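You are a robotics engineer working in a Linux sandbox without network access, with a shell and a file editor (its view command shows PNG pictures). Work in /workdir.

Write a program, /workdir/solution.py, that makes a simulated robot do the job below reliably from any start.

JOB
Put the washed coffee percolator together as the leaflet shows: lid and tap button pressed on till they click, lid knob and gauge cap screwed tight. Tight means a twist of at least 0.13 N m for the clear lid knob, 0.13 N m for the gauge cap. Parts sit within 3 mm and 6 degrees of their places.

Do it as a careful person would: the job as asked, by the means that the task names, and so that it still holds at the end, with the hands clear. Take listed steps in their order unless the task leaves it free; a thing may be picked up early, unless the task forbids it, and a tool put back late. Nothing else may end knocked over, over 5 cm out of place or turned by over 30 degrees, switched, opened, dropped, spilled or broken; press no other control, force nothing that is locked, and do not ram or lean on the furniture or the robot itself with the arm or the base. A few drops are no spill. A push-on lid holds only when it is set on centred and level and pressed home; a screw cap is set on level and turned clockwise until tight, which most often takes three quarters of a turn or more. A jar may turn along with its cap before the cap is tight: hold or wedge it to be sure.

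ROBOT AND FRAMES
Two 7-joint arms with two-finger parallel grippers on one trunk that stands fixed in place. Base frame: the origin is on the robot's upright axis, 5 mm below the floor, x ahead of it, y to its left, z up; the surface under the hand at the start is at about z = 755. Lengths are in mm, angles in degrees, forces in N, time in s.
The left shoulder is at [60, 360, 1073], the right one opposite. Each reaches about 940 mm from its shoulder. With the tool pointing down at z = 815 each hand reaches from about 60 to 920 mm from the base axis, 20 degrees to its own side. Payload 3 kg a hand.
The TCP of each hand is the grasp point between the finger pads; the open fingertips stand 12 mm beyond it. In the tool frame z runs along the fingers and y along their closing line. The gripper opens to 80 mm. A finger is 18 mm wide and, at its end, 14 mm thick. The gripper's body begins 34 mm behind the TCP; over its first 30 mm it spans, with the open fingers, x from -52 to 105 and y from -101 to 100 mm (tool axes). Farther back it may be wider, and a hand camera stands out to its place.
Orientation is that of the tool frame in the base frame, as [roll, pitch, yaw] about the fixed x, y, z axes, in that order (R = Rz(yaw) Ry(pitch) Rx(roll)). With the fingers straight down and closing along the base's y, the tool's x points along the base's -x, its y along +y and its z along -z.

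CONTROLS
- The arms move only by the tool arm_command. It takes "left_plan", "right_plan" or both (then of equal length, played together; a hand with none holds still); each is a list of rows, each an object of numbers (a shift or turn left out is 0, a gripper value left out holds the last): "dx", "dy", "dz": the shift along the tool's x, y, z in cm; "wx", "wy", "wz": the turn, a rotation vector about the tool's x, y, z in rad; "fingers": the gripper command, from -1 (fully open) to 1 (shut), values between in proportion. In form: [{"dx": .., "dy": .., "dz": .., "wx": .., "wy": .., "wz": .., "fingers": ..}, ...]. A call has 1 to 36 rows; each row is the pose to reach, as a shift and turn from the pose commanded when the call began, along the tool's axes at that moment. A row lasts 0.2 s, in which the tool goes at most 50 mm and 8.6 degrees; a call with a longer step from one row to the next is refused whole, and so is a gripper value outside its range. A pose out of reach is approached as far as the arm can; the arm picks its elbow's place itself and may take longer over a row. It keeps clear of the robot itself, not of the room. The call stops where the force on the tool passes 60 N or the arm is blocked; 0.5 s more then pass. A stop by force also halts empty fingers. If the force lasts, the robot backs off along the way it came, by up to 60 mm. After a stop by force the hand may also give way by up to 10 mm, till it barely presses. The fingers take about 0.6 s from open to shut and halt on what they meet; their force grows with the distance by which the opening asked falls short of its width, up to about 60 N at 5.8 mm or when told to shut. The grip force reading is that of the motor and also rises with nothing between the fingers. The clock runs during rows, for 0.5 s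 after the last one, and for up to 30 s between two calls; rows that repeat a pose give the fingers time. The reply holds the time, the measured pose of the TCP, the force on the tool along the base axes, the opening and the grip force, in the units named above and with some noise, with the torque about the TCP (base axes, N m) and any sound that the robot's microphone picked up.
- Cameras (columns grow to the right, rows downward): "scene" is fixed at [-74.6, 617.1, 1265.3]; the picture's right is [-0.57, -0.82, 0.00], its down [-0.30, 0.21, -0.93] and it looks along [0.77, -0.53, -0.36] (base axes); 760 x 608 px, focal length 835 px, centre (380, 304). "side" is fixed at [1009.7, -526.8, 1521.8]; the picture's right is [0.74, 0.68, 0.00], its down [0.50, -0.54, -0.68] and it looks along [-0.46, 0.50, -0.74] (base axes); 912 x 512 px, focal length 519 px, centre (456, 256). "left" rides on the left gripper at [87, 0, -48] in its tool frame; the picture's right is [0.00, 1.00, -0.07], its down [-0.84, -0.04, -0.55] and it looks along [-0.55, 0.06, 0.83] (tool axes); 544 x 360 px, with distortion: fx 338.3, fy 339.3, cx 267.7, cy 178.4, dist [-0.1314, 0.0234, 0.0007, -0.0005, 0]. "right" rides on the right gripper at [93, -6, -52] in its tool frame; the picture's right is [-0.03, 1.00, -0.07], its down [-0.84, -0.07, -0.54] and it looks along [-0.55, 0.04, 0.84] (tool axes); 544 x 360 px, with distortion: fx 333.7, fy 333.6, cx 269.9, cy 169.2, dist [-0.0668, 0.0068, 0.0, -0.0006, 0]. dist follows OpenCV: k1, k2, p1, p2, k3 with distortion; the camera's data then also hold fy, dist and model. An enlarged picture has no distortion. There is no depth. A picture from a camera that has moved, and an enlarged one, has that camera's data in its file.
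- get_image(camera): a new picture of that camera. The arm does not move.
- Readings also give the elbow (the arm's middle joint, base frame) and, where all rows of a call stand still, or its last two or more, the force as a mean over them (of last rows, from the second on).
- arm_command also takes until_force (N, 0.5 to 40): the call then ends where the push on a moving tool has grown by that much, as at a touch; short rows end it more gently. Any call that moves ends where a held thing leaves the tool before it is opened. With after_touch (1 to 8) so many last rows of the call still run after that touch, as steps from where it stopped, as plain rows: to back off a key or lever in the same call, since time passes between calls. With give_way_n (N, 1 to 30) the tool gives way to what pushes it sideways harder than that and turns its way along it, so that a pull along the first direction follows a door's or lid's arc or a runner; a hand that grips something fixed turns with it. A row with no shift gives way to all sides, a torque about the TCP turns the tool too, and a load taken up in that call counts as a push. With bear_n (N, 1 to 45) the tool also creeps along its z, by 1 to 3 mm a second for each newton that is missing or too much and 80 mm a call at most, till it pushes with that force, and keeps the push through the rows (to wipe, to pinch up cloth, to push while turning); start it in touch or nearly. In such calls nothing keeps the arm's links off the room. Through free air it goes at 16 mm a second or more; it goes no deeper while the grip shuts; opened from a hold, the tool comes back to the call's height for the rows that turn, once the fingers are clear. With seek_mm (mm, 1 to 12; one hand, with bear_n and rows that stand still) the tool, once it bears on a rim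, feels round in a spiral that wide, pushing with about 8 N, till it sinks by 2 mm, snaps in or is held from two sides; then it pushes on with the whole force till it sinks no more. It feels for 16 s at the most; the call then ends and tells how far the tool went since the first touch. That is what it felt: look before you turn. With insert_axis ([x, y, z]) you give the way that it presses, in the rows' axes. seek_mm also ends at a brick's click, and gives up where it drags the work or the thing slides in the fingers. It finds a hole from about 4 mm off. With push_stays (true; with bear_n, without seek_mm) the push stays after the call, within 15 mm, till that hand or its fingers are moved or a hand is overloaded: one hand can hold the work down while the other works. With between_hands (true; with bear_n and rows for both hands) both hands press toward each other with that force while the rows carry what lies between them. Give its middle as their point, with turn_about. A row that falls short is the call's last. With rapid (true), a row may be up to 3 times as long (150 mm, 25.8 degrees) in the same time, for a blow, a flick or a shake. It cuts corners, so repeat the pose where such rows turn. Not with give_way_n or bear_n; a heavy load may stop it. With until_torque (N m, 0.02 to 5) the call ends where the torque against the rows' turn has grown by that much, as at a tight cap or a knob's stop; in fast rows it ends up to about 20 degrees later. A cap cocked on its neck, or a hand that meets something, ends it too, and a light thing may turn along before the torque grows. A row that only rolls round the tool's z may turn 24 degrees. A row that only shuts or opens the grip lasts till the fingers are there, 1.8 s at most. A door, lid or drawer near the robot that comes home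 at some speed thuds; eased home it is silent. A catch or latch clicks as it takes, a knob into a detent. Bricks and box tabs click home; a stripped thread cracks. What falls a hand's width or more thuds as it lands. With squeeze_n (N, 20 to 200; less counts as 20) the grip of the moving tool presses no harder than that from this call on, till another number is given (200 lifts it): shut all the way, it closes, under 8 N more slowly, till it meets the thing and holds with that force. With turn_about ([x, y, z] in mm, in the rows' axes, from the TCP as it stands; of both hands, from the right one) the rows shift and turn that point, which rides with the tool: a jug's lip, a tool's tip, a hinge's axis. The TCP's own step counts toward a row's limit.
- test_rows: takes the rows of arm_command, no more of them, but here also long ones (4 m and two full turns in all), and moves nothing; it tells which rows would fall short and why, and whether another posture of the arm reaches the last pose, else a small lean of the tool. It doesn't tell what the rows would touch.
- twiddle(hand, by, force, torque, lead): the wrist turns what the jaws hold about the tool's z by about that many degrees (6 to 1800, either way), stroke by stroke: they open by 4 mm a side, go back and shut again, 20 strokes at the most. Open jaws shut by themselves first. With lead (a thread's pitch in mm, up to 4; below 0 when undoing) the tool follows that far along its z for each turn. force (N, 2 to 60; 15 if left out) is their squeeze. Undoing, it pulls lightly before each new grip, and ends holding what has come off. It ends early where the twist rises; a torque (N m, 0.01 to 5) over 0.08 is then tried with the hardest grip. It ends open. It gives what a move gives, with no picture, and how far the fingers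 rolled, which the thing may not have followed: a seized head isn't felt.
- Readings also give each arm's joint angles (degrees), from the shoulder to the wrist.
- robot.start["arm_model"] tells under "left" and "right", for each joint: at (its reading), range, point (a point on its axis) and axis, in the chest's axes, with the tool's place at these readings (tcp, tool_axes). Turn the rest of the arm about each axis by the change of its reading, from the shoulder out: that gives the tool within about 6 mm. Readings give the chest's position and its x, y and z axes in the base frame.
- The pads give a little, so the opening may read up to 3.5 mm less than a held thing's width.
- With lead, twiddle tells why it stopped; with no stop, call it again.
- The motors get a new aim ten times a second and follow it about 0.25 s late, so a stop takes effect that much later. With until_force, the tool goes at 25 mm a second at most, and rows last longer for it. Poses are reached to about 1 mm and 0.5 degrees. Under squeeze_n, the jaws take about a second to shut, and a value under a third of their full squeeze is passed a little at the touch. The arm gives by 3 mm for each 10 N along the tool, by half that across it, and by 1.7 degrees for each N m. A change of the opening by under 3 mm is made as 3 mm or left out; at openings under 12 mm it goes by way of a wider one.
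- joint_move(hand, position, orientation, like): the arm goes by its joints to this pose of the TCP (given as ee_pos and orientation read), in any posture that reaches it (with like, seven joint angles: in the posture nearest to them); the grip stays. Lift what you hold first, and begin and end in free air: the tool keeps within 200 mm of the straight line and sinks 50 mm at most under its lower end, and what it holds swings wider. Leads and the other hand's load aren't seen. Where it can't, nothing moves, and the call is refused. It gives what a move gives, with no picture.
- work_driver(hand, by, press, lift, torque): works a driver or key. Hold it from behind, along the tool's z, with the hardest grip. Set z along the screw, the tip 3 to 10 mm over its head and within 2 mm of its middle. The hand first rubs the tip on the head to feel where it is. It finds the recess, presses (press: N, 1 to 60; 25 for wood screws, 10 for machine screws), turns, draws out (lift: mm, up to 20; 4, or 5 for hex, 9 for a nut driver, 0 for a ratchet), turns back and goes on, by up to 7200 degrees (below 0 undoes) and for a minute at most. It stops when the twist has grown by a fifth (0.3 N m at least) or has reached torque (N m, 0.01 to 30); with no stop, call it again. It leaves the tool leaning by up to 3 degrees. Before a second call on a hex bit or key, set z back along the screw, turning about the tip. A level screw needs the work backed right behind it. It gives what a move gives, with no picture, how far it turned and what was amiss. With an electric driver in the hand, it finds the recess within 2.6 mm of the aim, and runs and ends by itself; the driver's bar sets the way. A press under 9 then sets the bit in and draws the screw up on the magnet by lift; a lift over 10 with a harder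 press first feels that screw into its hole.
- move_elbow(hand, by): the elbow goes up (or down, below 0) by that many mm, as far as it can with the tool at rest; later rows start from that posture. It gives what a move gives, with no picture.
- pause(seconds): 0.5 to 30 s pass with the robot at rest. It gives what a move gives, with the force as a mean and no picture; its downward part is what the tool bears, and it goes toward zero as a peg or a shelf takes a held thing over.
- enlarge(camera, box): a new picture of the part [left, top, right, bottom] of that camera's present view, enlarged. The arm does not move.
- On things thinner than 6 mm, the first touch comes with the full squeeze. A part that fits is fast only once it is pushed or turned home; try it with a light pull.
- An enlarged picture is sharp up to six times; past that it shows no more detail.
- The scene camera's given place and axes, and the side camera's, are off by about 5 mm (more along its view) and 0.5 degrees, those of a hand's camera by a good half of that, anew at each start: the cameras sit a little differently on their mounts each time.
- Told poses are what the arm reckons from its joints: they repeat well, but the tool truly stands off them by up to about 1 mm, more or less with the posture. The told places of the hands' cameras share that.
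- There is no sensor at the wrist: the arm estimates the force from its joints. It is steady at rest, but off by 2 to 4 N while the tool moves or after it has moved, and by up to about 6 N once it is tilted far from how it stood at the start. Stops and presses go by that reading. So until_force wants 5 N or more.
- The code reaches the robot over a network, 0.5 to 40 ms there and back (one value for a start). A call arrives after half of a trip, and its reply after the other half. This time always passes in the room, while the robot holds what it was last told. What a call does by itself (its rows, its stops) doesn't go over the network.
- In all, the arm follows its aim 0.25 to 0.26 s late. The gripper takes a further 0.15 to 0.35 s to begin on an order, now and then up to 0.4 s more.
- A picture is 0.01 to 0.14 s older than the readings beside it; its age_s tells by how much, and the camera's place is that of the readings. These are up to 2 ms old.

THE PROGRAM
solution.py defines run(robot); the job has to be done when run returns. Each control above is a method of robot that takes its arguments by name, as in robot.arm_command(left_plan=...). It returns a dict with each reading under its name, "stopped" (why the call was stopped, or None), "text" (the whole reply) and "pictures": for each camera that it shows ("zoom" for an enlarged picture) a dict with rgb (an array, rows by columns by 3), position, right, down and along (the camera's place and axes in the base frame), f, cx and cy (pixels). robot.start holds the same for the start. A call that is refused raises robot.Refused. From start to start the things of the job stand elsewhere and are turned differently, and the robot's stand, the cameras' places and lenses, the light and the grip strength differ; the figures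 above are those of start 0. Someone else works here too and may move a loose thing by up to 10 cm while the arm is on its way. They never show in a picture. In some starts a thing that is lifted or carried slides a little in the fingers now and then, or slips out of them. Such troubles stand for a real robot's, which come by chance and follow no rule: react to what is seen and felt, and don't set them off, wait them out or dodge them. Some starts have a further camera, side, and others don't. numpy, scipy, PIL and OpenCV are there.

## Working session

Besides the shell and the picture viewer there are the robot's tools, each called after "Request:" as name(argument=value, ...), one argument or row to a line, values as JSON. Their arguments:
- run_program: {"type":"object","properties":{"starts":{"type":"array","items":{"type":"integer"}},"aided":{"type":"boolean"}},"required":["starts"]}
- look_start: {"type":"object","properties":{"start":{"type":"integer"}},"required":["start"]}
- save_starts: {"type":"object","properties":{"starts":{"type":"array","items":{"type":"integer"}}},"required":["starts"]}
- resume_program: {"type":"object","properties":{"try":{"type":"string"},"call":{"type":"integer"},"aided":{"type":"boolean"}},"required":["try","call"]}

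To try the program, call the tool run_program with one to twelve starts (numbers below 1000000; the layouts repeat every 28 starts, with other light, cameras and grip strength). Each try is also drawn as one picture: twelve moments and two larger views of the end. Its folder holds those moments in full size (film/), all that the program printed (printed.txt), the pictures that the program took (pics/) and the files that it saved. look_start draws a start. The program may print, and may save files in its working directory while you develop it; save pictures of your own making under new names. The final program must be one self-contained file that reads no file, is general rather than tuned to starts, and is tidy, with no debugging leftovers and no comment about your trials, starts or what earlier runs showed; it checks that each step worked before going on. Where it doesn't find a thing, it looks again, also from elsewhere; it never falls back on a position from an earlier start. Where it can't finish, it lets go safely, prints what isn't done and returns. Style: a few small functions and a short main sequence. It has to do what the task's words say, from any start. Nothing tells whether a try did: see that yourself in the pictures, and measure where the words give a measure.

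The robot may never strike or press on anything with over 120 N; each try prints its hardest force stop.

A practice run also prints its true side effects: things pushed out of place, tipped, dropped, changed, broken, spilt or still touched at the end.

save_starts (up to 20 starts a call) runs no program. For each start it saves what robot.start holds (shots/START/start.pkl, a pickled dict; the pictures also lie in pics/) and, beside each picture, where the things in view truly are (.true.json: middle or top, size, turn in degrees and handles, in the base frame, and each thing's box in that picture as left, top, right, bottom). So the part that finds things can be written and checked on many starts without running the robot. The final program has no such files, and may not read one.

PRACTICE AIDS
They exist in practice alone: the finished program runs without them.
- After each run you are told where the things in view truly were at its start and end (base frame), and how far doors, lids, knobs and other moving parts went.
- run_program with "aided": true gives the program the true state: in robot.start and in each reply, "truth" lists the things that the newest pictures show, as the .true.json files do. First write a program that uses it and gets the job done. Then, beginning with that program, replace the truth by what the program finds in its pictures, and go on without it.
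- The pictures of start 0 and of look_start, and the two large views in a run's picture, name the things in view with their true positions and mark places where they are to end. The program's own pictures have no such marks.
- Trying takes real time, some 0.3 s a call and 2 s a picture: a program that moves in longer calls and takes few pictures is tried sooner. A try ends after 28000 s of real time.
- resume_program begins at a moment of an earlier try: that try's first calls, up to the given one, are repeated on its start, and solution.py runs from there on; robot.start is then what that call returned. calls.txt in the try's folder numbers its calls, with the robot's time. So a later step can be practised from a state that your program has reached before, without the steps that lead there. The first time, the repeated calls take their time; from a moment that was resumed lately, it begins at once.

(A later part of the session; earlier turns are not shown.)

```bash
cd /workdir && cat src/g_*.py
```

```text
# ------------------------------------------------------------------ handling

def close_up(hand, shape, pose):
    return hand.look(apply(pose, shape.middle), 20 + max(35, shape.radius, norm(pose[:2, 2]) * shape.height / 2))


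def see_part(bench, views, part, pose, ground):
    """Where exactly a part rests. If it shows in each view but not in the very same place, the last view counts."""
    spread = 3 if tilt(pose) < 45 else 4.5
    seen, found = fit_resting(views, part.shape, pose, spread, ground)
    if found.mean() < .33 or found[-1] < .28:
        for view in views:
            seen, found = fit_resting([view], part.shape, pose, spread, ground)
            bench.confirm(found[0] > .45 or not view.shown(apply(pose, part.shape.cloud)),
                          apply(pose, part.shape.middle), f"the {part.name} is not where it was seen")
    return seen


def take_hold(bench, hand, way, part, pose, ground):
    """Come down on a part, looking for it on the way, and grip it. In a tight place the fingers open less.

    Returns the load and the view from just above it.
    """
    room = clearance(hand, way[0], CENTRE[None], bench.surroundings(but=part.shape), part.width)[0]
    hand.open(part.width * bench.scale + np.clip(room, 6, PLAY))
    bench.enter(hand, way)
    climb, views = (way[2] - way[1])[:3, 3], []
    for height in 130, 0:
        hand.move(shifted(way[1], climb * min(1, height / climb[2])), step=CAREFUL)
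        views.append(close_up(hand, part.shape, pose))
    seen = see_part(bench, views, part, pose, ground)
    hand.mask_fingers(views[-1])
    tool = seen @ inv(pose) @ way[0]
    if lies(seen):
        tool = min(grasps(bench, part, seen, round(hand.angles(way[0])[1])), key=lambda grasp: norm(grasp - tool))
    hand.move(shifted(tool, (HOVER - 3) * UP))
    bench.snags.append(apply(tool, 7 * UP + np.outer([-1, 1], (hand.width / 2 + 7) * Y)))
    hand.reach(tool, part.name, 9 if part.shape is SPRING else 4)
    bench.snags.clear()
    hand.shut(45 if tilt(pose) < 45 else 60)
    bench.confirm(-5.5 < hand.width - part.width * bench.scale < 1.2,
                  apply(pose, part.shape.middle), f"the fingers missed the {part.name}")
    held = inv(hand.pose) @ seen
    return Load(part, shifted(held, -held[1, 3] * Y), seen), views[-1]


def see_load(bench, hand):
    """See with both cameras whether the part has slid in the fingers."""
    part, held, _ = hand.load
    views = [close_up(either, part.shape, hand.pose @ held) for either in (hand, bench.other(hand))]
    slid = [*[frame(axes=turn(angle * Y)) @ held for angle in (0, -5, 5, -10, 10)], held @ frame(-14 * UP)]
    fits = [fit(views, part.shape, hand.pose @ held, [.4, .2, .5, .2, .3], about=hand.pose),
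            *[fit(views, part.shape, hand.pose @ start, [2.5, .3, 3, .5, 1.5], about=hand.pose) for start in slid]]
    pose, found = fits[np.argmax([found.mean() + .06 * (k == 0) for k, (_, found) in enumerate(fits)])]
    need(found.max() > .25, f"the {part.name} has shifted in the fingers")
    return hand.load._replace(held=inv(hand.pose) @ pose)


def see_site(bench, hand):
    """How far the held part's place lies off where it was expected. If it is hidden, the other camera must see it."""
    part, held, _ = hand.load
    site = bench.place(part, 0)
    for either in hand, bench.other(hand):
        view = close_up(either, part.mark, site)
        view.cover(apply(hand.pose @ held, part.shape.cloud))
        hand.mask_fingers(view)
        seen, found = fit([view], part.mark, site, [1.5, 1.5, 1])
        if found[0] > .25:
            return (seen - site)[:3, 3] * (either is hand)
    raise Trouble(f"the place for the {part.name} does not show")


def tray_change(before, after):
    """The share of the picture that a tray's green has left or reached between two views from one place."""
    spots = apply(inv(before.camera), grid(range(-100, 101, 2), range(-70, 71, 2), [130]))
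    was, now = before.colours(spots), after.colours(spots)
    return np.mean((abs((now - was) @ GREEN) > .055) & was.any(1) & now.any(1))


def try_lifting(hand, before):
    """Raise the part to where the view before was taken, and put it back if the tray comes up with it."""
    part, held, taken = hand.load
    hand.move(hand.way[1], step=10)
    after = hand.look()
    hand.mask_fingers(after)
    for pose in taken, hand.pose @ held:
        after.cover(apply(pose, part.shape.cloud))
    if tray_change(before, after) > .02:
        hand.feel(taken @ inv(held))
        release(hand)
        raise Stuck(f"the {part.name} is stuck fast in the tray's rim")


def pick(bench, part, planned):
    """Take a loose part and lift it into free air."""
    (risk, hand, way), pose = planned, bench.loose[part.shape]
    need(risk < 25, f"the {part.name} cannot be reached safely")
    hand.load, view = take_hold(bench, hand, way, part, pose, bench.ground(pose[:3, 3]))
    del bench.loose[part.shape]
    hand.move(shifted(hand.pose, 20 * UP), step=10)
    if any(abs(depth(corners, pose[:3, 3])) < part.shape.radius + 15 for corners in bench.trays):
        try_lifting(hand, view)
    hand.leave()
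    return hand


def upright_at(hand, base):
    """The tool pose at which the part in the fingers stands upright on the point base."""
    pose = hand.pose @ hand.load.held
    return frame(base, between(pose[:3, 2], UP)) @ frame(-pose[:3, 3]) @ hand.pose


def release(hand):
    hand.load = None
    if hand.width > .5:
        hand.open(hand.width + 12)
    hand.leave()


def set_down(bench, hand, elsewhere):
    """Put the part in the fingers on a tray. A place that it does not get to is avoided the next time."""
    way = plan_setting_down(bench, hand, hand.load, elsewhere).way
    shape, pose = hand.load.part.shape, way[0] @ hand.load.held
    bench.snags.append(apply(pose, shape.cloud))
    bench.enter(hand, way)
    hand.move(way[1], step=CAREFUL)
    hand.feel(shifted(way[0], -2 * UP))
    bench.snags.pop()
    bench.loose[shape] = pose
    release(hand)


def let_go(bench):
    """Put down what the hands carry, and take them off the work."""
    for hand in bench.in_turn():
        for _ in range(4):
            with suppress(Trouble):
                if hand.load and hand.width > 4:
                    hand.leave()
                    set_down(bench, hand, elsewhere=False)
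        with suppress(Trouble):
            release(hand)
            bench.park(but=bench.other(hand))
        hand.unwind(bench.parked(hand))


def lower(hand, base, limit):
    """Lower the held part onto the point base, with the tool no lower than limit; tells whether it got there.

    After a touch it goes straight on, so that a chamfer can guide it.
    """
    goal = upright_at(hand, base)
    bottom = max(goal[2, 3], limit)
    for _ in range(3):
        hand.feel(shifted(goal, (bottom - goal[2, 3]) * UP))
        if (hand.pose @ hand.load.held)[2, 3] < base[2] + 6:
            return True
        goal = hand.pose
    return False


def insert(bench, hand):
    """Put the part in the fingers on or into the pot."""
    gripped = hand.load
    part, (risk, _, way) = gripped.part, plan_insertion(bench, hand, gripped)
    need(risk < 30, f"the {part.name} cannot be put in as it is held")
    end = (way[0] @ gripped.held)[:3, 3]
    onlooker, target = bench.other(hand), apply(way[1] @ gripped.held, part.shape.middle)
    bench.enter(hand, way)
    with suppress(Trouble):
        onlooker.move(onlooker.aimed(target, np.clip(165 - target[0] / 6, 60, 90), 42, 400))
    bench.brought, hand.sounds, onlooker.sounds = part, [], []
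    for by_sight, nudge in (True, 0), (False, 0), (True, 0), (True, 1.5), (True, -1.5):
        hand.move(way[1], step=CAREFUL)
        need(hand.width > part.width - 7, f"the {part.name} slipped out")
        hand.load = see_load(bench, hand) if by_sight else gripped
        off = see_site(bench, hand) + nudge * heading(hand.yaw)
        hand.settle(upright_at(hand, bench.place(part, part.mouth + 5)[:3, 3] + off))
        if lower(hand, end + off, way[0][2, 3] - 3):
            return release(hand)
    raise Trouble(f"the {part.name} does not go on")


def carry_pot(bench, angle, shift):
    """Lift the open pot a little by its rim, turn and shift it, and set it down.

    Its far side stays on the table, so that side has to trail.
    """
    path = [shifted(bench.pot @ frame(axes=turn(share * angle * UP)), share * shift) @ inv(bench.pot)
            for share in np.linspace(0, 1, 16)]
    plans = []
    for hand, side, lean in product(bench.hands, (-1, 1), (0, 20)):
        held = inv(frame(apply(bench.pot, 204 * UP) + 66.6 * bench.scale * side * Y, attitude(0, lean))) @ bench.pot
        tools = [(max(strain(hand, step @ tool) for step in path[::5]), tool) for tool in around(bench.pot, held)
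                 if (tool - bench.pot)[:3, 3] @ shift >= 45 * norm(shift)]
        for risk, tool in sorted(tools, key=first)[:4]:
            start, end = (plan(bench, hand, [step @ tool], 24) for step in (path[0], shifted(path[-1], -shift)))
            plans.append((risk + start.risk + end.risk, hand, start.way, end.way))
    _, hand, way, way_back = min(plans, key=first)
    hand.open(24)
    bench.enter(hand, way)
    hand.reach(way[0], "pot's rim")
    hand.shut(60)
    hand.way = [shifted(pose, shift) for pose in way_back]
    hand.move(*[shifted(step @ way[0], 8 * UP) for step in path])
    hand.feel(path[-1] @ way[0])
    bench.pot = path[-1] @ bench.pot
    release(hand)
    check_pot(bench)


def face_pot(bench):
    """Turn the open pot till its tap faces the robot and its handle can be held, and bring it within easy reach."""
    def amiss(shift):
        """By how much the shifted pot stands too far from the shoulders, or its tap juts out over the table."""
        near, far = sorted(norm((bench.pot[:3, 3] + shift - hand.shoulder)[:2]) for hand in bench.hands)
        return max(0, near - 765, far - 835, -bench.inset(apply(bench.pot, AT_TAP) + shift))

    for _ in range(5 * (bench.top is RIM)):
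        off = wrap(188 - bearing(bench.pot[:3, 0]))
        if abs(off) > 32 or off > 6 and plan_handle(bench, bench.hands[0], turned=-8).risk > 4:
            carry_pot(bench, np.clip(off, -85, 85), CENTRE)
        elif amiss(CENTRE) > 10:
            shifts = [shift for shift in pot_shifts(bench) if amiss(shift) < amiss(CENTRE) - 10]
            if shifts:
                carry_pot(bench, 0, min(shifts, key=lambda shift: 20 * amiss(shift) + norm(shift) + abs(shift[1])))


def move_aside(bench, part):
    set_down(bench, pick(bench, part, plan_pick(bench, part, plan_setting_down)), elsewhere=True)


def slide(bench, part, planned, shift):
    """Slide a low part along, with the shut fingers on its top."""
    _, hand, way = planned
    hand.shut(40)
    bench.enter(hand, way)
    hand.move(way[1], step=CAREFUL)
    hand.feel(way[0])
    hand.bear(8, shift)
    bench.loose[part.shape], bench.snags = shifted(bench.loose[part.shape], shift), []
    hand.leave()


def remedies(bench, part, present):
    """Ways to make a part safer to take, by moving it, a neighbour or the pot, each with the risk that remains."""
    pose = bench.loose[part.shape]

    def risk(**changes):
        trial = copy(bench)
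        vars(trial).update(changes)
        return plan_pick(trial, part, plan_insertion if tilt(pose) < 45 else plan_setting_down).risk + 1.5

    if tilt(pose) > 45:
        yield risk(), partial(move_aside, bench, part)
    elif part.shape is COLLAR:
        planned, shift = plan_slide(bench, part)
        there = {**bench.loose, COLLAR: shifted(pose, shift)}
        yield risk(loose=there, snags=[]) + planned.risk / 2, partial(slide, bench, part, planned, shift)
    for other in PARTS:
        spot = bench.loose.get(other.shape, pose)[:3, 3]
        beneath = norm((apply(pose, part.shape.cloud) - spot)[:, :2], axis=1).min() < other.shape.radius - 8
        if 0 < norm(spot - pose[:3, 3]) < 180 and not beneath:
            rest = {shape: at for shape, at in bench.loose.items() if shape is not other.shape}
            yield (risk(loose=rest) + plan_pick(bench, other, plan_setting_down).risk + 1,
                   partial(move_aside, bench, other))
    for margin, bother in (70, 2.5), (22, 12):
        shifts = np.array(pot_shifts(bench, margin))
        if bench.top is RIM and len(shifts) and bother < present:
            for shift in shifts[peaks(norm((bench.pot - pose)[:3, 3] + shifts, axis=1), shifts, 5, 55)]:
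                yield risk(pot=shifted(bench.pot, shift)) + bother, partial(carry_pot, bench, 0, shift)


def fetch(bench, part):
    """Bring a loose part to its place, making room first where that helps."""
    for rounds_left in range(4, -1, -1):
        planned = plan_pick(bench, part, plan_insertion)
        options = list(remedies(bench, part, planned.risk)) if planned.risk > 4 and rounds_left else []
        if not options or min(map(first, options)) > planned.risk:
            break
        min(options, key=first)[1]()
    insert(bench, pick(bench, part, planned))


# ------------------------------------------------------------------ fastening

TIGHT = .13


def hold_lid(bench, hand):
    """Bear on the lid with shut fingers, from the hand's side, so that it cannot turn with the knob."""
    point = apply(bench.pot, 220 * UP) + 62 * bench.scale * heading(105 * hand.sign)
    way = plan(bench, hand, [frame(point, attitude(-75 * hand.sign, 66))], 0).way
    hand.shut(40)
    bench.enter(hand, way)
    hand.reach(shifted(way[0], 8 * UP), "lid")
    need(hand.feel(shifted(way[0], -8 * UP)), "the lid is not felt in its place")
    hand.bear(30, push_stays=True)


def hold_handle(bench, hand):
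    """Hold the pot by the handle on the hand's side, so that it cannot turn or tip."""
    way = plan_handle(bench, hand).way
    hand.open(74)
    bench.enter(hand, way)
    hand.move(way[1], step=CAREFUL)
    hand.reach(way[0], "pot's handle")
    hand.shut(45)
    need(hand.width > 40, "the fingers missed the pot's handle")


def resists(hand, idle):
    """Turn on in small steps; tells whether their twist rises well over the one asked."""
    twists = []
    while len(twists) < 5 or len(twists) < 8 and sum(twists[-3:]) > 3 * TIGHT:
        hand.twist(4, 5)
        twists.append(hand.torque - idle)
        if sum(twists[-3:]) > 7 * TIGHT:
            return True
    return False


def screw(hand, stroke):
    """Turn what the fingers hold, stroke by stroke, till it is tight."""
    idle, start, width = [hand.torque], hand.yaw, hand.width
    for _ in range(2000 // stroke):
        stopped = hand.twist(hand.yaw - start + stroke, 8, stroke * .007, until_torque=.3)
        hand.open(width + 11)
        idle.append(hand.torque)
        hand.twist(hand.yaw - start, 22)
        idle.append(hand.torque)
        hand.shut(45)
        need(abs(hand.width - width) < 4, "the fingers lost their hold")
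        if stopped and resists(hand, np.median(idle)):
            return
    raise Trouble("the thread does not get tight")


def fasten(bench, part):
    """Press or screw home a part that has been set on, while the other hand steadies the pot."""
    pose, stroke, plans = bench.place(part, part.rest), {KNOB: 90, CAP: 56}.get(part.shape, 0), []
    for hand in bench.hands[part.shape is CAP:]:
        tools = [tool for lean in (0, 23, 34) for tool in grasps(bench, part, pose, lean)]
        if stroke:
            yaw = -105 * hand.sign if part.shape is KNOB else bearing((bench.pot - pose)[:3, 3])
            tools = [frame(tools[0][:3, 3], attitude(yaw + stroke / 2))]
        risk, _, way = plan(bench, hand, tools, part.width + PLAY)
        plans.append((risk + part.site.any() * plan_handle(bench, bench.other(hand)).risk, hand, way))
    _, hand, way = min(plans, key=first)
    helper = bench.other(hand)
    if part.shape is KNOB:
        hold_lid(bench, helper)
    take_hold(bench, hand, way, part, pose, pose[2, 3])
    if part.site.any():
        hold_handle(bench, helper)
    if stroke:
        screw(hand, stroke)
    else:
        hand.bear(45)
    let_go(bench)
    need(stroke or re.search("snap|click", " ".join(hand.sounds + helper.sounds)), f"the {part.name} did not click")


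# ------------------------------------------------------------------ the job

def shows_at(bench, part, height, slack=5):
    """Whether a part is seen in its place at that height, by one hand's camera or else the other's."""
    pose = bench.place(part, height)
    middle = apply(pose, part.shape.middle)
    for hand in sorted(bench.hands, key=lambda hand: norm(hand.at - middle)):
        bench.park(but=hand)
        hand.move(hand.aimed(middle, 30, *((-10, 250) if part.mark is RIM else (5, 450 - height))))
        seen, found = fit([close_up(hand, part.shape, pose)], part.shape, pose, [1, 1, 2])
        if found[0] > (.3 if part.shape is KNOB else .39) and norm(seen[:3, 3] - pose[:3, 3]) < slack:
            return True
    return False


def mount(bench, part, attempt):
    """One attempt at a step of the leaflet."""
    check_pot(bench)
    perhaps_there = bench.brought is part and attempt % 4 < 3
    if not (perhaps_there and any(shows_at(bench, part, height) for height in {part.rest, part.seat})):
        if attempt or part.shape not in bench.loose:
            survey(bench, part)
        need(part.shape in bench.loose, f"the {part.name} is not to be seen")
        face_pot(bench)
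        fetch(bench, part)
    if part.fastened:
        check_pot(bench)
        fasten(bench, part)
        check_pot(bench)
    need(shows_at(bench, part, part.seat, min(3 + attempt, 5)), f"the {part.name} does not show in its place")
    bench.fitted.append(part)
    bench.misses.clear()
    for hand in bench.hands:
        hand.failures = 0


def size_up(bench, _attempt):
    views = find_pot(bench) + calibrate(bench)
    find_front(bench, views)
    find_leaflet(bench, views)
    bench.middle = bench.pot[:3, 3]


def persist(bench, step, *arguments):
    """Do a step, and after trouble let go and try again, unless a part stays stuck. Tells whether it worked."""
    stuck = 0
    for attempt in range(8):
        try:
            step(bench, *arguments, attempt)
            return True
        except (Trouble, ValueError) as trouble:
            print(f"Trouble: {trouble}")
            let_go(bench)
            stuck += isinstance(trouble, Stuck)
            if stuck > 2:
                break
    return False


def run(robot):
    bench = Bench(robot)
    if persist(bench, size_up) and all(persist(bench, mount, part) for part in PARTS):
        print("The percolator is put together.")
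    else:
        print("Not done:", ", ".join(part.name for part in PARTS[len(bench.fitted):]))
    let_go(bench)
```

```bash
cd /workdir && for d in runs/070_*; do echo $d; ls $d | head -20 | tr '\n' ' '; echo; tail -n 2 $d/log.txt | cut -c1-200; done; cat dev/dbg2.py; df -h /workdir /tmp; du -sh runs
```

```text
runs/070_start100
fits.pkl joints.txt lift72.pkl lift72.png log.txt pics printed.txt solution.py state30.pkl 
#72 t110  tray_change 0.0011
#73 t115   plan_insertion left risk 3.01 [643.5  106.68 995.95] [-126.58   69.9     0.  ] up [  0.   0. 130.]
runs/070_start174
fits.pkl joints.txt lift73.pkl lift73.png lift94.pkl lift94.png log.txt pics printed.txt solution.py state30.pkl 
#94 t158  tray_change 0.0000
#95 t162   plan_insertion left risk 1.74 [737.93  98.93 967.88] [35.93 57.86 -0.42] up [  0.   0. 152.]
runs/070_start183
fits.pkl joints.txt log.txt pics printed.txt solution.py state30.pkl 
#74 t118  remedies [('16.2', 'move_', 'p stem'), ('18.4', 'move_', 'spring'), ('10.1', 'move_', 'basket'), ('18.6', 'g', [95.0, 0.0]), ('18.6', 'g', [43.0, -25.0]), ('18.7', 'g', [-25.0, -43.0]), ('18
#74 t118   plan_pick left risk 0.31 [527.42 330.26 799.38] [-105.    8.    0.] up [  0.   0. 228.]
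runs/070_start184
fits.pkl joints.txt lift74.pkl lift74.png log.txt pics printed.txt solution.py state30.pkl 
#82 t127  fit see_site RIM [0.] d [0. 0. 0.] at [638.7 100.8 954. ] tilt 0.0 
#83 t127  fit see_site RIM [0.73] d [-0.01  0.02 -0.17] at [638.7 100.8 953.9] tilt 0.0 
runs/070_start202
fits.pkl joints.txt log.txt pics printed.txt solution.py state30.pkl state60.pkl 
#88 t107  search SPRING 0.20 [808. 254. 767.] tilt 0 true [807.0, 254.0, 768.0] tilt 0 z[759.0, 778.0] yaw 84.0
#88 t107 !! TROUBLE the pump stem is not to be seen @ ['need'] true [732.0, 458.0, 771.0] tilt 95 z[738.0, 804.0] yaw 87.0
runs/070_start62
fits.pkl joints.txt lift73.pkl lift73.png log.txt pics printed.txt solution.py state30.pkl state79.pkl 
#81 t124  fit check_pot COVER [0.26 0.28] d [ 2.58 -0.92  0.  ] at [748.1 103.1 963.8] tilt 0.0 
#81 t124  pot [744.9  103.86 754.62] S 0.959 face -159.0 true [745.74 104.73] 754.0 -159.0
runs/070_start71
fits.pkl joints.txt lift105.pkl lift105.png log.txt pics printed.txt solution.py state30.pkl 
#105 t176  tray_change 0.0000
#106 t180   plan_insertion left risk 0.80 [668.68 128.51 954.55] [-95.73  35.64   0.08] up [  0.   0. 179.]
runs/070_start72
fits.pkl joints.txt lift74.pkl lift74.png log.txt pics printed.txt solution.py state30.pkl state77.pkl 
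#105 t135  remedies [('10.2', 'move_', 'p stem'), ('13.4', 'move_', ' plate'), ('12.7', 'g', [63.0, -108.0]), ('12.7', 'g', [-0.0, -95.0]), ('12.7', 'g', [-61.0, -73.0]), ('12.7', 'g', [61.0, -51.0]),
#105 t135   plan_pick left risk 8.74 [643.8  465.81 769.23] [-1.99  0.    0.  ] up [  0.   0. 247.]
runs/070_start90
fits.pkl joints.txt log.txt pics printed.txt solution.py state30.pkl state73.pkl 
#75 t116  fit check_pot COVER [0.27 0.22] d [ 3.61 -1.1   0.  ] at [749.  102.8 963.9] tilt 0.0 
#75 t116  pot [745.7  103.77 755.02] S 0.957 face -159.0 true [745.71 104.72] 754.0 -159.0
runs/070_start99
fits.pkl joints.txt log.txt pics printed.txt solution.py state30.pkl 
#78 t141    left {'until_force': 6} [632.2 154.  955.8] yaw -75 F [-0.9, 1.3, -0.2] Tz 0.09 w 24.5 
#82 t146    left {'squeeze_n': 60} [631.9 153.7 954.8] yaw -75 F [-2.1, 0.8, -0.4] Tz 0.14 w 2.2 


# ---------------- dev instrumentation
import pickle, time, sys, traceback
np.set_printoptions(precision=2, suppress=True, linewidth=200)
MAXA=5; TRUTH={}; ST=dict(n=0,t=0,k=0,bench=None); LOG=open('log.txt','w'); FITS=open('fits.pkl','wb'); JL=open('joints.txt','w')
NM={LID:'percolator lid',STEM:'pump stem',BASKET:'coffee basket',SPREADER:'spreader plate',TUBE:'gauge tube',BUTTON:'tap button',KNOB:'clear lid knob',COLLAR:'brass collar',CAP:'gauge cap',SPRING:'basket spring'}
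SN={v:k for k,v in list(globals().items()) if isinstance(v,Shape)}
def log(*a): print('#%d t%.0f'%(ST['n'],ST['t']),*a,file=LOG,flush=True)
def tr(shape):
    t=TRUTH.get(NM.get(shape)); return '' if not t else 'true %s tilt %s z%s yaw %s'%(t['centre'],t.get('tilt'),t.get('foot_top_z'),t.get('yaw'))
class Spy:
    def __init__(s,robot):
        s.robot=robot; s.start=robot.start; s.Refused=robot.Refused; s.see(robot.start)
    def see(s,r):
        ST['t']=r.get('t',ST['t'])
        for t in r.get('truth') or []: TRUTH[t['name']]=t
    def __getattr__(s,name):
        def call(**k):
            r=getattr(s.robot,name)(**k); ST['n']+=1; s.see(r)
            if name=='arm_command':
                side='left' if 'left_plan' in k else 'right'; o={a:b for a,b in k.items() if 'plan' not in a and a!='insert_axis'}
                ex=[l[:130] for l in r['text'].split('\n') if not l.startswith(('left_','right_','chest','t:','stops so')) and 'joints allow' not in l and 'hardest press' not in l and 'head pan' not in l]
                if o or ex or set(k[side+'_plan'][0])=={'wz','dz'} and len(k[side+'_plan'])==1: log('  ',side,o,np.array(r[side+'_ee_pos']),'yaw %.0f'%wrap(r[side+'_orientation'][2]-180),'F',r[side+'_force'],'Tz',r[side+'_ft_torque'][2],'w',r[side+'_gripper_width'],ex or '')
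                print([ST['n'],side,*[list(r[side+q]) for q in('_ee_pos','_orientation','_joint angles','_elbow')],'leant' in r['text']],file=JL,flush=True)
                if abs(r[side+'_joint angles'][2])>100 and 'squeeze_n' in k: log('  swung',side,r[side+'_joint angles'])
            if name=='joint_move': log('  joint_move',k['hand'],r[k['hand']+'_joint angles'],r['stopped'])
            return r
        return call
def pack(v): return dict(rgb=cv2.imencode('.png',v.rgb)[1],f=v.f,centre=v.centre,camera=v.camera,open=cv2.imencode('.png',v.open)[1],side=v.hand.side)
_fit=fit
def fit(views,shape,pose,freedom,about=None):
    p,f=_fit(views,shape,pose,freedom,about); who=sys._getframe(1).f_code.co_name
    if who in('<listcomp>','<dictcomp>','fit_resting'): who=sys._getframe(2).f_code.co_name
    if who=='see_load': ST.setdefault('fs',[]).append(f)
    if who not in('search','vet'):
        A=np.eye(3) if about is None else about[:3,:3]
        if who!='see_load' or ST.get('last')!=ST['n']:
            ST['last']=ST['n']; pickle.dump((ST['n'],who,SN[shape],[pack(v) for v in views],pose,freedom,about,p,f),FITS); FITS.flush()
            log(' fit',who,SN[shape],f,'d',(apply(p,shape.middle)-apply(pose,shape.middle))@A,'at',apply(p,shape.middle).round(1),'tilt %.1f'%tilt(p),tr(shape))
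    return p,f
def spy(name,after):
    f=globals()[name]
    def g(*a,**k):
        r=f(*a,**k); after(r,*a); return r
    globals()[name]=g
def showplan(tag):
    def a(r,*_):
        if sys._getframe(2).f_code.co_name not in('plan_pick','risk','remedies'): log(' ',tag,r.hand.side,'risk %.2f'%r.risk,r.way[0][:3,3],r.hand.angles(r.way[0]),'up',(r.way[2]-r.way[0])[:3,3].round())
    return a
for n in('plan_pick','plan_insertion','plan_setting_down'): spy(n,showplan(n))
spy('search',lambda r,b,st,sh,ti: log(' search',SN[sh],'%.2f'%r[0],*([apply(r[1],sh.middle).round(),'tilt %.0f'%tilt(r[1])] if r[1] is not None else []),tr(sh)))
spy('carry_pot',lambda r,b,a,s: log(' carried pot',a,s))
spy('see_load',lambda r,b,h: log(' load',r[1][:3,3],'swing %.1f'%np.degrees(np.arctan2(r[1][0,2],-r[1][2,2])),'at',apply(h.pose@r[1],r[0].shape.middle).round(1),'H',np.array(ST['fs'][-6:]).mean(1)))
spy('slide',lambda r,*a: log(' slid',a[3],tr(COLLAR)))
def potlog(r,b,*_):
    t=TRUTH.get('coffee percolator'); log(' pot',b.pot[:3,3],'S %.3f face %.1f'%(b.scale,bearing(b.pot[:3,0])),*(['true',(np.array(t['centre'])-25.4*b.scale*heading(t['yaw']-90))[:2],t['foot_top_z'][0],wrap(t['yaw']-90)] if t else []))
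spy('check_pot',potlog)
def tc(r,a,b):
    log(' tray_change %.4f'%r); cv2.imwrite('lift%d.png'%ST['n'],np.hstack([cv2.resize(np.uint8(v.rgb[...,::-1]*(.5+.5*v.open[...,None])),(400,265)) for v in(a,b)])); pickle.dump([pack(a),pack(b)],open('lift%d.pkl'%ST['n'],'wb'))
spy('tray_change',tc)
_rem=remedies
def remedies(b,p,k):
    r=list(_rem(b,p,k)); log(' remedies',[('%.1f'%min(k,99),f.func.__name__[:5],f.args[1].name[-6:] if f.args[1] else f.args[2][:2].round().tolist()) for k,f in r]); return r
_mount=mount
def mount(b,part,again):
    if again>=MAXA: raise SystemExit("too many attempts")
    log('==',part.name,'again' if again else '')
    pickle.dump(dict(pot=b.pot,leaflet=b.backdrop[0][[0,1,2,-1,-2,len(LEAFLET)//2]],trays=b.trays,fitted=len(b.fitted),loose={SN[k]:v for k,v in b.loose.items()},surveys=b.surveys,hands=[(h.mount,h.bias) for h in b.hands]),open('state%d.pkl'%ST['n'],'wb'))
    try: _mount(b,part,again)
    except Trouble as e: log('!! TROUBLE',e,'@',[f.name for f in traceback.extract_tb(e.__traceback__)][2:],tr(part.shape)); raise
    log(' done',tr(part.shape))
_run=run
def run(robot):
    t0=time.process_time()
    try: _run(Spy(robot))
    except SystemExit as e: print(e)
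    print('t',ST['t'],'calls',ST['n'],'cpu %.0f'%(time.process_time()-t0))
Filesystem      Size  Used Avail Use% Mounted on
/dev/vda        252G   18G   64G  22% /
/dev/vda        252G   18G   64G  22% /
16G	runs
```

```bash
cd /workdir && cat runs/070_start202/log.txt | cut -c1-190 | tail -40; cat runs/070_start202/printed.txt | tail -5; dmesg 2>/dev/null | tail -5
```

```text
#88 t107  fit fit_lying STEM [0.35 0.35 0.33 0.13 0.24] d [ 0.2  -3.41 -8.61] at [567.2 453.7 771.4] tilt 90.1 true [732.0, 458.0, 771.0] tilt 95 z[738.0, 804.0] yaw 87.0
#88 t107  fit fit_lying STEM [0.29 0.29 0.21 0.13 0.09] d [ 2.84 -2.65 -1.69] at [567.4 454.  790.7] tilt 75.3 true [732.0, 458.0, 771.0] tilt 95 z[738.0, 804.0] yaw 87.0
#88 t107  fit fit_lying STEM [0.47 0.3  0.35 0.22] d [ 0.6  -1.71 -0.15] at [607.5 459.3 765.8] tilt 95.1 true [732.0, 458.0, 771.0] tilt 95 z[738.0, 804.0] yaw 87.0
#88 t107  fit fit_lying STEM [0.46 0.3  0.34 0.2 ] d [ 0.94 -1.55 -2.21] at [607.6 459.5 768.7] tilt 92.5 true [732.0, 458.0, 771.0] tilt 95 z[738.0, 804.0] yaw 87.0
#88 t107  fit fit_lying STEM [0.39 0.28 0.3  0.06] d [ 0.56 -1.14 -3.13] at [607.6 459.9 776.9] tilt 86.2 true [732.0, 458.0, 771.0] tilt 95 z[738.0, 804.0] yaw 87.0
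#88 t107  fit fit_lying STEM [0.33 0.27 0.26 0.07] d [-0.91 -0.7  -2.73] at [608.7 460.8 789.7] tilt 76.0 true [732.0, 458.0, 771.0] tilt 95 z[738.0, 804.0] yaw 87.0
#88 t107  fit fit_lying STEM [0.47 0.31 0.34 0.22] d [ 0.76 -1.72 -0.08] at [608.1 459.4 765.9] tilt 95.0 true [732.0, 458.0, 771.0] tilt 95 z[738.0, 804.0] yaw 87.0
#88 t107  fit fit_lying STEM [0.46 0.31 0.33 0.21] d [ 0.81 -1.66 -2.42] at [607.9 459.4 768.5] tilt 92.7 true [732.0, 458.0, 771.0] tilt 95 z[738.0, 804.0] yaw 87.0
#88 t107  fit fit_lying STEM [0.38 0.28 0.31 0.07] d [ 0.38 -1.26 -3.09] at [607.8 459.9 776.9] tilt 86.2 true [732.0, 458.0, 771.0] tilt 95 z[738.0, 804.0] yaw 87.0
#88 t107  fit fit_lying STEM [0.34 0.27 0.24 0.06] d [-1.21 -1.01 -2.27] at [608.8 460.6 790.1] tilt 75.6 true [732.0, 458.0, 771.0] tilt 95 z[738.0, 804.0] yaw 87.0
#88 t107  fit fit_lying STEM [0.15 0.24 0.19 0.18 0.03] d [-0.74  2.06 -1.46] at [754.4 -52.9 769.2] tilt 95.9 true [732.0, 458.0, 771.0] tilt 95 z[738.0, 804.0] yaw 87.0
#88 t107  fit fit_lying STEM [0.2  0.22 0.18 0.16 0.07] d [-1.1 -1.5  0.1] at [754.4 -56.4 775.8] tilt 90.9 true [732.0, 458.0, 771.0] tilt 95 z[738.0, 804.0] yaw 87.0
#88 t107  fit fit_lying STEM [0.04 0.23 0.17 0.19 0.16] d [-0.29 -6.33 -2.16] at [754.8 -61.3 782.6] tilt 85.5 true [732.0, 458.0, 771.0] tilt 95 z[738.0, 804.0] yaw 87.0
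#88 t107  fit fit_lying STEM [0.05 0.27 0.21 0.28 0.09] d [ -0.3  -13.76  -2.14] at [752.2 -68.7 795. ] tilt 75.5 true [732.0, 458.0, 771.0] tilt 95 z[738.0, 804.0] yaw 87.0
#88 t107  fit fit_lying STEM [0.22 0.25 0.2  0.17 0.13] d [-0.2  0.3 -1.1] at [731.  -54.6 769.6] tilt 95.6 true [732.0, 458.0, 771.0] tilt 95 z[738.0, 804.0] yaw 87.0
#88 t107  fit fit_lying STEM [0.11 0.22 0.18 0.16 0.12] d [-0.27 -2.54 -0.54] at [731.2 -57.5 775.1] tilt 91.2 true [732.0, 458.0, 771.0] tilt 95 z[738.0, 804.0] yaw 87.0
#88 t107  fit fit_lying STEM [0.05 0.25 0.17 0.16 0.12] d [ 0.31 -6.53 -3.27] at [731.4 -61.5 781.4] tilt 86.2 true [732.0, 458.0, 771.0] tilt 95 z[738.0, 804.0] yaw 87.0
#88 t107  fit fit_lying STEM [0.06 0.24 0.18 0.27 0.22] d [  0.17 -14.35  -3.31] at [728.6 -69.3 793.8] tilt 76.3 true [732.0, 458.0, 771.0] tilt 95 z[738.0, 804.0] yaw 87.0
#88 t107  fit fit_lying STEM [0.35 0.42 0.4  0.35 0.2 ] d [ 1.46 -1.81 -0.66] at [584.6 455.3 765.3] tilt 95.6 true [732.0, 458.0, 771.0] tilt 95 z[738.0, 804.0] yaw 87.0
#88 t107  fit fit_lying STEM [0.36 0.42 0.37 0.33 0.22] d [ 1.78 -1.63 -2.94] at [585.2 455.5 768. ] tilt 93.0 true [732.0, 458.0, 771.0] tilt 95 z[738.0, 804.0] yaw 87.0
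#88 t107  fit fit_lying STEM [0.33 0.35 0.33 0.38 0.29] d [ 1.45 -1.7  -8.45] at [584.5 455.4 771.6] tilt 90.1 true [732.0, 458.0, 771.0] tilt 95 z[738.0, 804.0] yaw 87.0
#88 t107  fit fit_lying STEM [0.24 0.27 0.3  0.29 0.12] d [ 4.09  0.59 -3.17] at [584.6 457.2 789.2] tilt 76.1 true [732.0, 458.0, 771.0] tilt 95 z[738.0, 804.0] yaw 87.0
#88 t107  fit fit_lying STEM [0.25 0.15 0.15 0.07 0.21 0.47 0.47] d [-0.87  2.29 -1.18] at [622.  195.4 764.8] tilt 95.8 true [732.0, 458.0, 771.0] tilt 95 z[738.0, 804.0] yaw 87.0
#88 t107  fit fit_lying STEM [0.22 0.14 0.12 0.1  0.19 0.37 0.33] d [-0.31  0.27 -1.34] at [622.3 193.4 769.6] tilt 92.0 true [732.0, 458.0, 771.0] tilt 95 z[738.0, 804.0] yaw 87.0
#88 t107  fit fit_lying STEM [0.21 0.1  0.11 0.08 0.22 0.36 0.31] d [ 1.42  0.53 -8.72] at [624.5 193.6 771.3] tilt 90.3 true [732.0, 458.0, 771.0] tilt 95 z[738.0, 804.0] yaw 87.0
#88 t107  fit fit_lying STEM [0.05 0.09 0.07 0.06 0.05 0.07 0.07] d [ 0.15 -1.29  0.24] at [625.7 191.3 792.6] tilt 73.8 true [732.0, 458.0, 771.0] tilt 95 z[738.0, 804.0] yaw 87.0
#88 t107  fit fit_lying STEM [0.25 0.25 0.21] d [-0.78  0.6  -0.76] at [754.1 -54.3 769.9] tilt 95.3 true [732.0, 458.0, 771.0] tilt 95 z[738.0, 804.0] yaw 87.0
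#88 t107  fit fit_lying STEM [0.26 0.24 0.18] d [-0.66 -0.32 -3.96] at [754.  -55.3 771.7] tilt 93.6 true [732.0, 458.0, 771.0] tilt 95 z[738.0, 804.0] yaw 87.0
#88 t107  fit fit_lying STEM [0.25 0.21 0.27] d [ 0.65 -5.73 -0.25] at [755.7 -60.7 784.5] tilt 84.2 true [732.0, 458.0, 771.0] tilt 95 z[738.0, 804.0] yaw 87.0
#88 t107  fit fit_lying STEM [0.15 0.16 0.3 ] d [  2.84 -13.12  -2.67] at [760.5 -67.8 794.4] tilt 76.1 true [732.0, 458.0, 771.0] tilt 95 z[738.0, 804.0] yaw 87.0
#88 t107  search STEM 0.00 [826.  34. 763.] tilt 97 true [732.0, 458.0, 771.0] tilt 95 z[738.0, 804.0] yaw 87.0
#88 t107  search BASKET 0.30 [687. 287. 779.] tilt 0 true [687.0, 288.0, 780.0] tilt 0 z[759.0, 800.0] yaw -83.0
#88 t107  search SPREADER 0.27 [726. 425. 770.] tilt 5 true [725.0, 425.0, 771.0] tilt 5 z[757.0, 784.0] yaw 17.0
#88 t107  search TUBE 0.25 [ 721. -219.  822.] tilt 0 true [720.0, -219.0, 822.0] tilt 0 z[759.0, 886.0] yaw 3.0
#88 t107  search BUTTON 0.54 [ 645. -127.  769.] tilt 0 true [645.0, -127.0, 770.0] tilt 0 z[759.0, 781.0] yaw -169.0
#88 t107  search KNOB 0.21 [ 729. -101.  772.] tilt 0 true [728.0, -100.0, 773.0] tilt 0 z[759.0, 787.0] yaw -19.0
#88 t107  search COLLAR 0.56 [604. 292. 763.] tilt 0 true [604.0, 292.0, 764.0] tilt 0 z[759.0, 768.0] yaw 93.0
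#88 t107  search CAP 0.43 [ 655. -212.  772.] tilt 0 true [655.0, -212.0, 772.0] tilt 0 z[759.0, 785.0] yaw -58.0
#88 t107  search SPRING 0.20 [808. 254. 767.] tilt 0 true [807.0, 254.0, 768.0] tilt 0 z[759.0, 778.0] yaw 84.0
#88 t107 !! TROUBLE the pump stem is not to be seen @ ['need'] true [732.0, 458.0, 771.0] tilt 95 z[738.0, 804.0] yaw 87.0
Trouble: the pump stem is not to be seen
Trouble: the pump stem is not to be seen
```

```bash
cd /workdir && cat src/e_*.py
```

```text
# ------------------------------------------------------------------ the work place

class Bench:
    """The hands, and what is known of the pot, the loose parts and what stands round them."""

    def __init__(self, robot):
        self.hands = [Hand(robot, side) for side in ("left", "right")]
        self.pot, self.top, self.middle, self.backdrop, self.trays = frame([650, 0, 755]), RIM, None, [], []
        self.fitted, self.brought, self.loose, self.snags, self.misses, self.surveys = [], None, {}, [], [], 0

    @property
    def scale(self):
        return norm(self.pot[:3, 0])

    def place(self, part, height):
        return self.pot @ frame(part.site + height * UP, turn(bearing(part.site) * UP))

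    def percolator(self):
        """Clouds of points on the outside of the percolator, as far as it is built."""
        return ([apply(self.pot, cloud) for cloud in POT]
                + [apply(self.place(part, part.seat), part.shape.cloud) for part in self.fitted[5:]])

    def surroundings(self, but=None):
        """Points on the backdrop, the trays' rims, the loose parts and whatever the fingers have run into."""
        edges = [widened(corners, by) for corners in self.trays for by in (0, -9)]
        rims = [np.linspace(a, b, 60) for corners in edges for a, b in zip(corners, np.roll(corners, 1, 0))]
        loose = [apply(pose, shape.cloud) for shape, pose in self.loose.items() if shape is not but]
        return np.vstack([*self.backdrop, *rims, *loose, *self.snags])

    def obstacles(self, but=None):
        return np.vstack([*self.percolator(), self.surroundings(but)])

    def ground(self, spots):
        """The height of the table or the tray under each spot."""
        return self.pot[2, 3] + 4.7 * np.any([within(widened(corners, 9), spots) for corners in self.trays], 0)

    def likely(self, spots):
        """How likely a part is at each spot: less so away from the trays."""
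        near = [within(np.vstack([widened(corners, by) for corners in self.trays]), spots) for by in (25, 70)]
        return .4 + .3 * sum(near)

    def confirm(self, found, spot, trouble):
        """Go on if a part was found at a spot; else note that it was sought there in vain."""
        if not found:
            self.misses.append(spot)
            raise Trouble(trouble)

    def inset(self, spot):
        """How far a spot lies inside the part of the table that the trays span."""
        return depth(np.vstack(self.trays), spot)

    def parked(self, hand):
        return hand.aimed(apply(self.pot, 170 * UP), 55, 15, 480)

    def in_turn(self):
        """The hands in the order in which they can leave: those at work from the top down, else the inner one first."""
        return sorted(self.hands, key=lambda hand: -hand.at[2] if hand.way else
                      (hand.at[1] - self.parked(hand)[1, 3]) * hand.sign)

    def park(self, but=None):
        """Take the hands out of the way, with their cameras on the pot."""
        for hand in self.in_turn():
            if hand is not but and hand.distance(self.parked(hand)) > 10:
                hand.move(self.parked(hand))
                hand.unwind(self.parked(hand))

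    def other(self, hand):
        return self.hands[hand is self.hands[0]]

    def enter(self, hand, way):
        """Bring a hand to the upper end of a way down, with the other hand making room if it is idle."""
        other = self.other(hand)
        lack = 350 - min((other.at[1] - pose[1, 3]) * other.sign for pose in way)
        if lack > 60 and not other.way:
            other.move(shifted(other.pose, lack * other.sign * Y))
        hand.move(shifted(hand.pose, max(0, way[-1][2, 3] - hand.at[2]) * UP), way[-1])
        hand.way = way


def find_pot(bench):
    """Find the pot from afar, and the first time also the table's height."""
    heights, unsure = (range(720, 785, 6), 6) if bench.middle is None else (bench.middle[2:], 0)
    for x, y in (380, 230), (470, 280), (320, 280):
        for hand in bench.hands:
            hand.move(frame([x, y * hand.sign, 1250], attitude(-28 * hand.sign, 7)))
        views = [hand.look() for hand in bench.hands]
        pot, spots = frame(axes=bench.pot[:3, :3]), grid(range(350, 900, 5), range(-280, 281, 5), heights)
        scores = sweep(views, BODY if bench.top is RIM else COVER, pot, spots).mean(0)
        bench.pot, found = fit(views, bench.top, shifted(pot, spots[scores.argmax()]), [6, 6, unsure])
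        if found.mean() > .3:
            return views
    raise Trouble("the pot is not to be seen")


def calibrate(bench):
    """Learn from the pot's rim how the cameras sit on the hands, and the pot's exact place and size."""
    rim, pots, views = apply(bench.pot, RIM.middle), [], []

    def unknowns(x):
        pot = frame(rim + 10 * x[:3], np.eye(3) * (1 + .03 * x[3])) @ frame(-RIM.middle)
        return pot, frame(3 * x[4:7], turn(.4 * x[7:]))

    def scene(x):
        pot, mount = unknowns(x)
        return [(view, RIM, inv(view.given @ mount) @ pot) for view in views if view.hand is hand]

    bench.park()
    for hand in bench.hands:
        for aim in ((-20, 0, 230), (20, 30, 220), (30, 0, 300, (.3 * hand.sign, -.2)), (30, -12, 180),
                    (90, 0, 230, (-.25 * hand.sign, 0))):
            hand.move(hand.aimed(rim, *aim))
            views.append(hand.look(rim, 115))
        bench.park()
        views.append(hand.look(rim - 40 * UP, 150))
        x, found = adjust(scene, np.zeros(10), 10)
        need(found.mean() > .45, "the pot's rim does not show well")
        pot, hand.mount = unknowns(x)
        pots.append(pot)
    bench.pot = np.mean(pots, 0)
    for hand, pot in zip(bench.hands, pots):
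        hand.bias = apply(bench.pot, RIM.middle) - apply(pot, RIM.middle)
        hand.note(hand.reply)
    return views


def find_front(bench, views):
    """Turn the pot's frame so that the tap and the gauge lie where the views show them."""
    turns = np.array([turn(angle * UP) for angle in np.arange(0, 360, .5)])
    scores = sum(sweep(views, shape, bench.pot, turns @ bench.pot[:3, :3] @ site).mean(0)
                 for shape, site in ((GAUGE, AT_GAUGE), (TAP, AT_TAP)))
    bench.pot = bench.pot @ frame(axes=turns[scores.argmax()])


def check_pot(bench):
    """Park the hands and see where the pot stands now."""
    for _ in range(2):
        bench.park()
        views = [hand.look(apply(bench.pot, 150 * UP), 150) for hand in bench.hands]
        fits = {top: fit(views, top, bench.pot, [4, 4, 0]) for top in (RIM, COVER)}
        top = max(fits, key=lambda top: fits[top][1].mean())
        if fits[top][1].mean() > .3:
            bench.pot, bench.top = fits[top][0], top
            return find_front(bench, views)
        find_pot(bench)
    raise Trouble("the pot does not show well")


def find_leaflet(bench, views):
    """Find the leaflet's stand, which overhangs the table in front of a counter, by its front edge."""
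    edge, spots = grid([0], range(-170, 171, 10), [0], [0], [1], [0], [0]), grid(range(70, 330), [0], [151])
    poses = [frame(bench.pot[:3, 3], turn(angle * UP)) for angle in np.arange(-14, 14, .5)]
    scores = np.array([np.mean([view.match(edge, pose, spots) for view in views], 0) for pose in poses])
    pose, spot = np.unravel_index(scores.argmax(), scores.shape)
    bench.backdrop = [apply(shifted(poses[pose], spots[spot]), cloud) for cloud in (LEAFLET, COUNTER)]


def find_trays(bench, views):
    """Find the corners of the green trays' rims."""
    corner = bench.middle + [-360, -560, 14]
    spots = corner + 2 * grid(range(380), range(560), [0])
    green = np.sort([view.colours(spots) @ GREEN for view in views], 0)[-2].reshape(380, -1)
    mask = cv2.morphologyEx(np.uint8(green > .6 * np.percentile(green, 90)), cv2.MORPH_OPEN, np.ones((5, 5)))
    mask = cv2.morphologyEx(mask, cv2.MORPH_CLOSE, np.ones((45, 1)), borderValue=0)
    patches = cv2.findContours(mask, cv2.RETR_EXTERNAL, cv2.CHAIN_APPROX_SIMPLE)[0]
    bench.trays = [corner + cv2.boxPoints(cv2.minAreaRect(patch)) @ [2 * Y, 2 * X]
                   for patch in patches if cv2.contourArea(patch) > 9000]


def rate(stations, shape, pose, shifts):
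    """How well a shape shows from the two stations that see it best, for each shift of its pose."""
    scores = np.sort([sweep(views, shape, pose, shifts).max(0) for views in stations], 0)[-2:].mean(0)
    if shape in TINTS:
        spots = shifts[:, None] + apply(pose, shape.middle + 9 * np.array([X, Y, -X, -Y]))
        tint = np.max([view.colours(spots).mean(1) @ TINTS[shape] for views in stations for view in views], 0)
        scores *= tint.clip(.3, 1)
    return scores


def rate_alone(stations, shape, pose, shifts):
    """The same, less what also shows beyond the shape's ends, as the long edges of trays and tables do."""
    beyond = min(shape.height + 12, 145) * pose[:3, 2]
    scores = rate(stations, shape, pose, np.vstack([shifts, shifts + beyond, shifts - beyond])).reshape(3, -1)
    return scores[0] - scores[1:].max(0).clip(0) * (tilt(pose) > 45)


def vet(bench, stations, shape, pose):
    """Fit a shape to the enlarged views of a place and score it: lower where it was sought in vain, 0 if too faint.

    The stem must show in all of the views, foot and all.
    """
    shares = {view: view.shown(apply(pose, shape.cloud)) for views in stations for view in views[1:]}
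    shares = {view: share for view, share in shares.items() if share > .2}
    if not shares:
        return 0, pose
    pose, found = fit_resting([*shares], shape, pose, 1.5, bench.ground(pose[:3, 3]))
    if shape is STEM:
        score = (11 * rate_alone(stations, STEM, pose, CENTRE[None]) * np.average(found, 0, [*shares.values()]) ** 3
                 * np.sqrt(rate(stations, FOOT, pose, CENTRE[None]).clip(.03)))
    else:
        score = rate_alone([views[1:] for views in stations], shape, pose, CENTRE[None]) * found.max()
    spot = apply(pose, shape.middle)
    score, missed = score[0] * bench.likely(spot), sum(norm((spot - miss)[:2]) < 15 for miss in bench.misses)
    return (score > .045) * score * .6 ** missed, pose


def search(bench, stations, shape, tilts):
    """The best place for a shape that rests at one of these tilts, with its score."""
    long, candidates, corners = shape.height > 100, [], np.vstack(bench.trays)[:, :2]
    low, high = corners.min(0) - [60, 110], corners.max(0) + [70, 110]
    if shape is SOCKET and TUBE in bench.loose:
        low, high = apply(bench.loose[TUBE], TUBE.middle)[:2] + [[-120], [120]]
    for slant in tilts:
        lying = slant % 180 > 0
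        coarse = [views[:1] if lying and long else views[1:] for views in stations]
        pitch = 4 if lying and long else 2
        spots = grid(*map(np.arange, low, high, [pitch] * 2), [0])
        spots[:, 2] = bench.ground(spots)
        for swing in range(0, 360, 5 if long else 24) if lying else [0]:
            axes = bench.scale * turn(swing * UP) @ turn(slant * Y)
            pose = frame(-axes @ shape.middle * [1, 1, 0] - (shape.cloud @ axes[2]).min() * UP, axes)
            if lying and not swing:
                middles = spots + apply(pose, shape.middle)
                spots = spots[np.max([views[0].colours(middles) @ GREEN for views in stations], 0) < .07]
            near = spots[np.argsort(rate(coarse, shape, pose, spots) * bench.likely(spots))[-100:]]
            scores = rate_alone(coarse, shape, pose, near) * bench.likely(near)
            candidates += [(scores[i], shifted(pose, near[i])) for i in peaks(scores, near, 2 if lying else 5)]
    return max((vet(bench, stations, shape, pose) for _, pose in sorted(candidates, key=first)[-40:]), key=first)


def survey(bench, wanted):
    """Look over both sides of the table, from new places each time, and find the loose things."""
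    stations = []
    ahead, aside, inward = [(0, 235, 10), (-50, 250, 35), (40, 130, -10), (20, 320, 20)][bench.surveys % 4]
    bench.surveys += 1
    bench.park()
    for hand in bench.hands:
        for aim in (inward, -10, 520), (inward + 70, -8, 450):
            hand.move(hand.aimed(bench.middle + [ahead, aside * hand.sign, 0], *aim))
            stations.append([hand.look(), *map(hand.zoom, grid([.275, .725], [.275, .725]), [.275] * 4)])
            hand.mask_fingers(*stations[-1])
        bench.park()
    views = sum(stations, [])
    for view, cloud in product(views, bench.percolator() + bench.backdrop):
        view.cover(cloud)
    if len(bench.trays) < 2:
        find_trays(bench, [station[0] for station in stations])
        need(len(bench.trays) > 1, "the trays are not to be seen")
    socket, bench.loose = bench.loose.get(SOCKET), {}
    for shape in LID, STEM, BASKET, SPREADER, TUBE, BUTTON, KNOB, COLLAR, CAP, SOCKET, SPRING:
        if any(part.shape is shape for part in bench.fitted):
            continue
        score, pose = (1, socket) if shape is SOCKET and socket is not None else search(bench, stations, shape, [0])
        if shape is wanted.shape and wanted.tilts and score < .2:
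            score, pose = max((score, pose), search(bench, stations, shape, wanted.tilts), key=first)
        if score > 0:
            bench.loose[shape] = pose
            for view in views:
                view.cover(apply(pose, shape.cloud))
```

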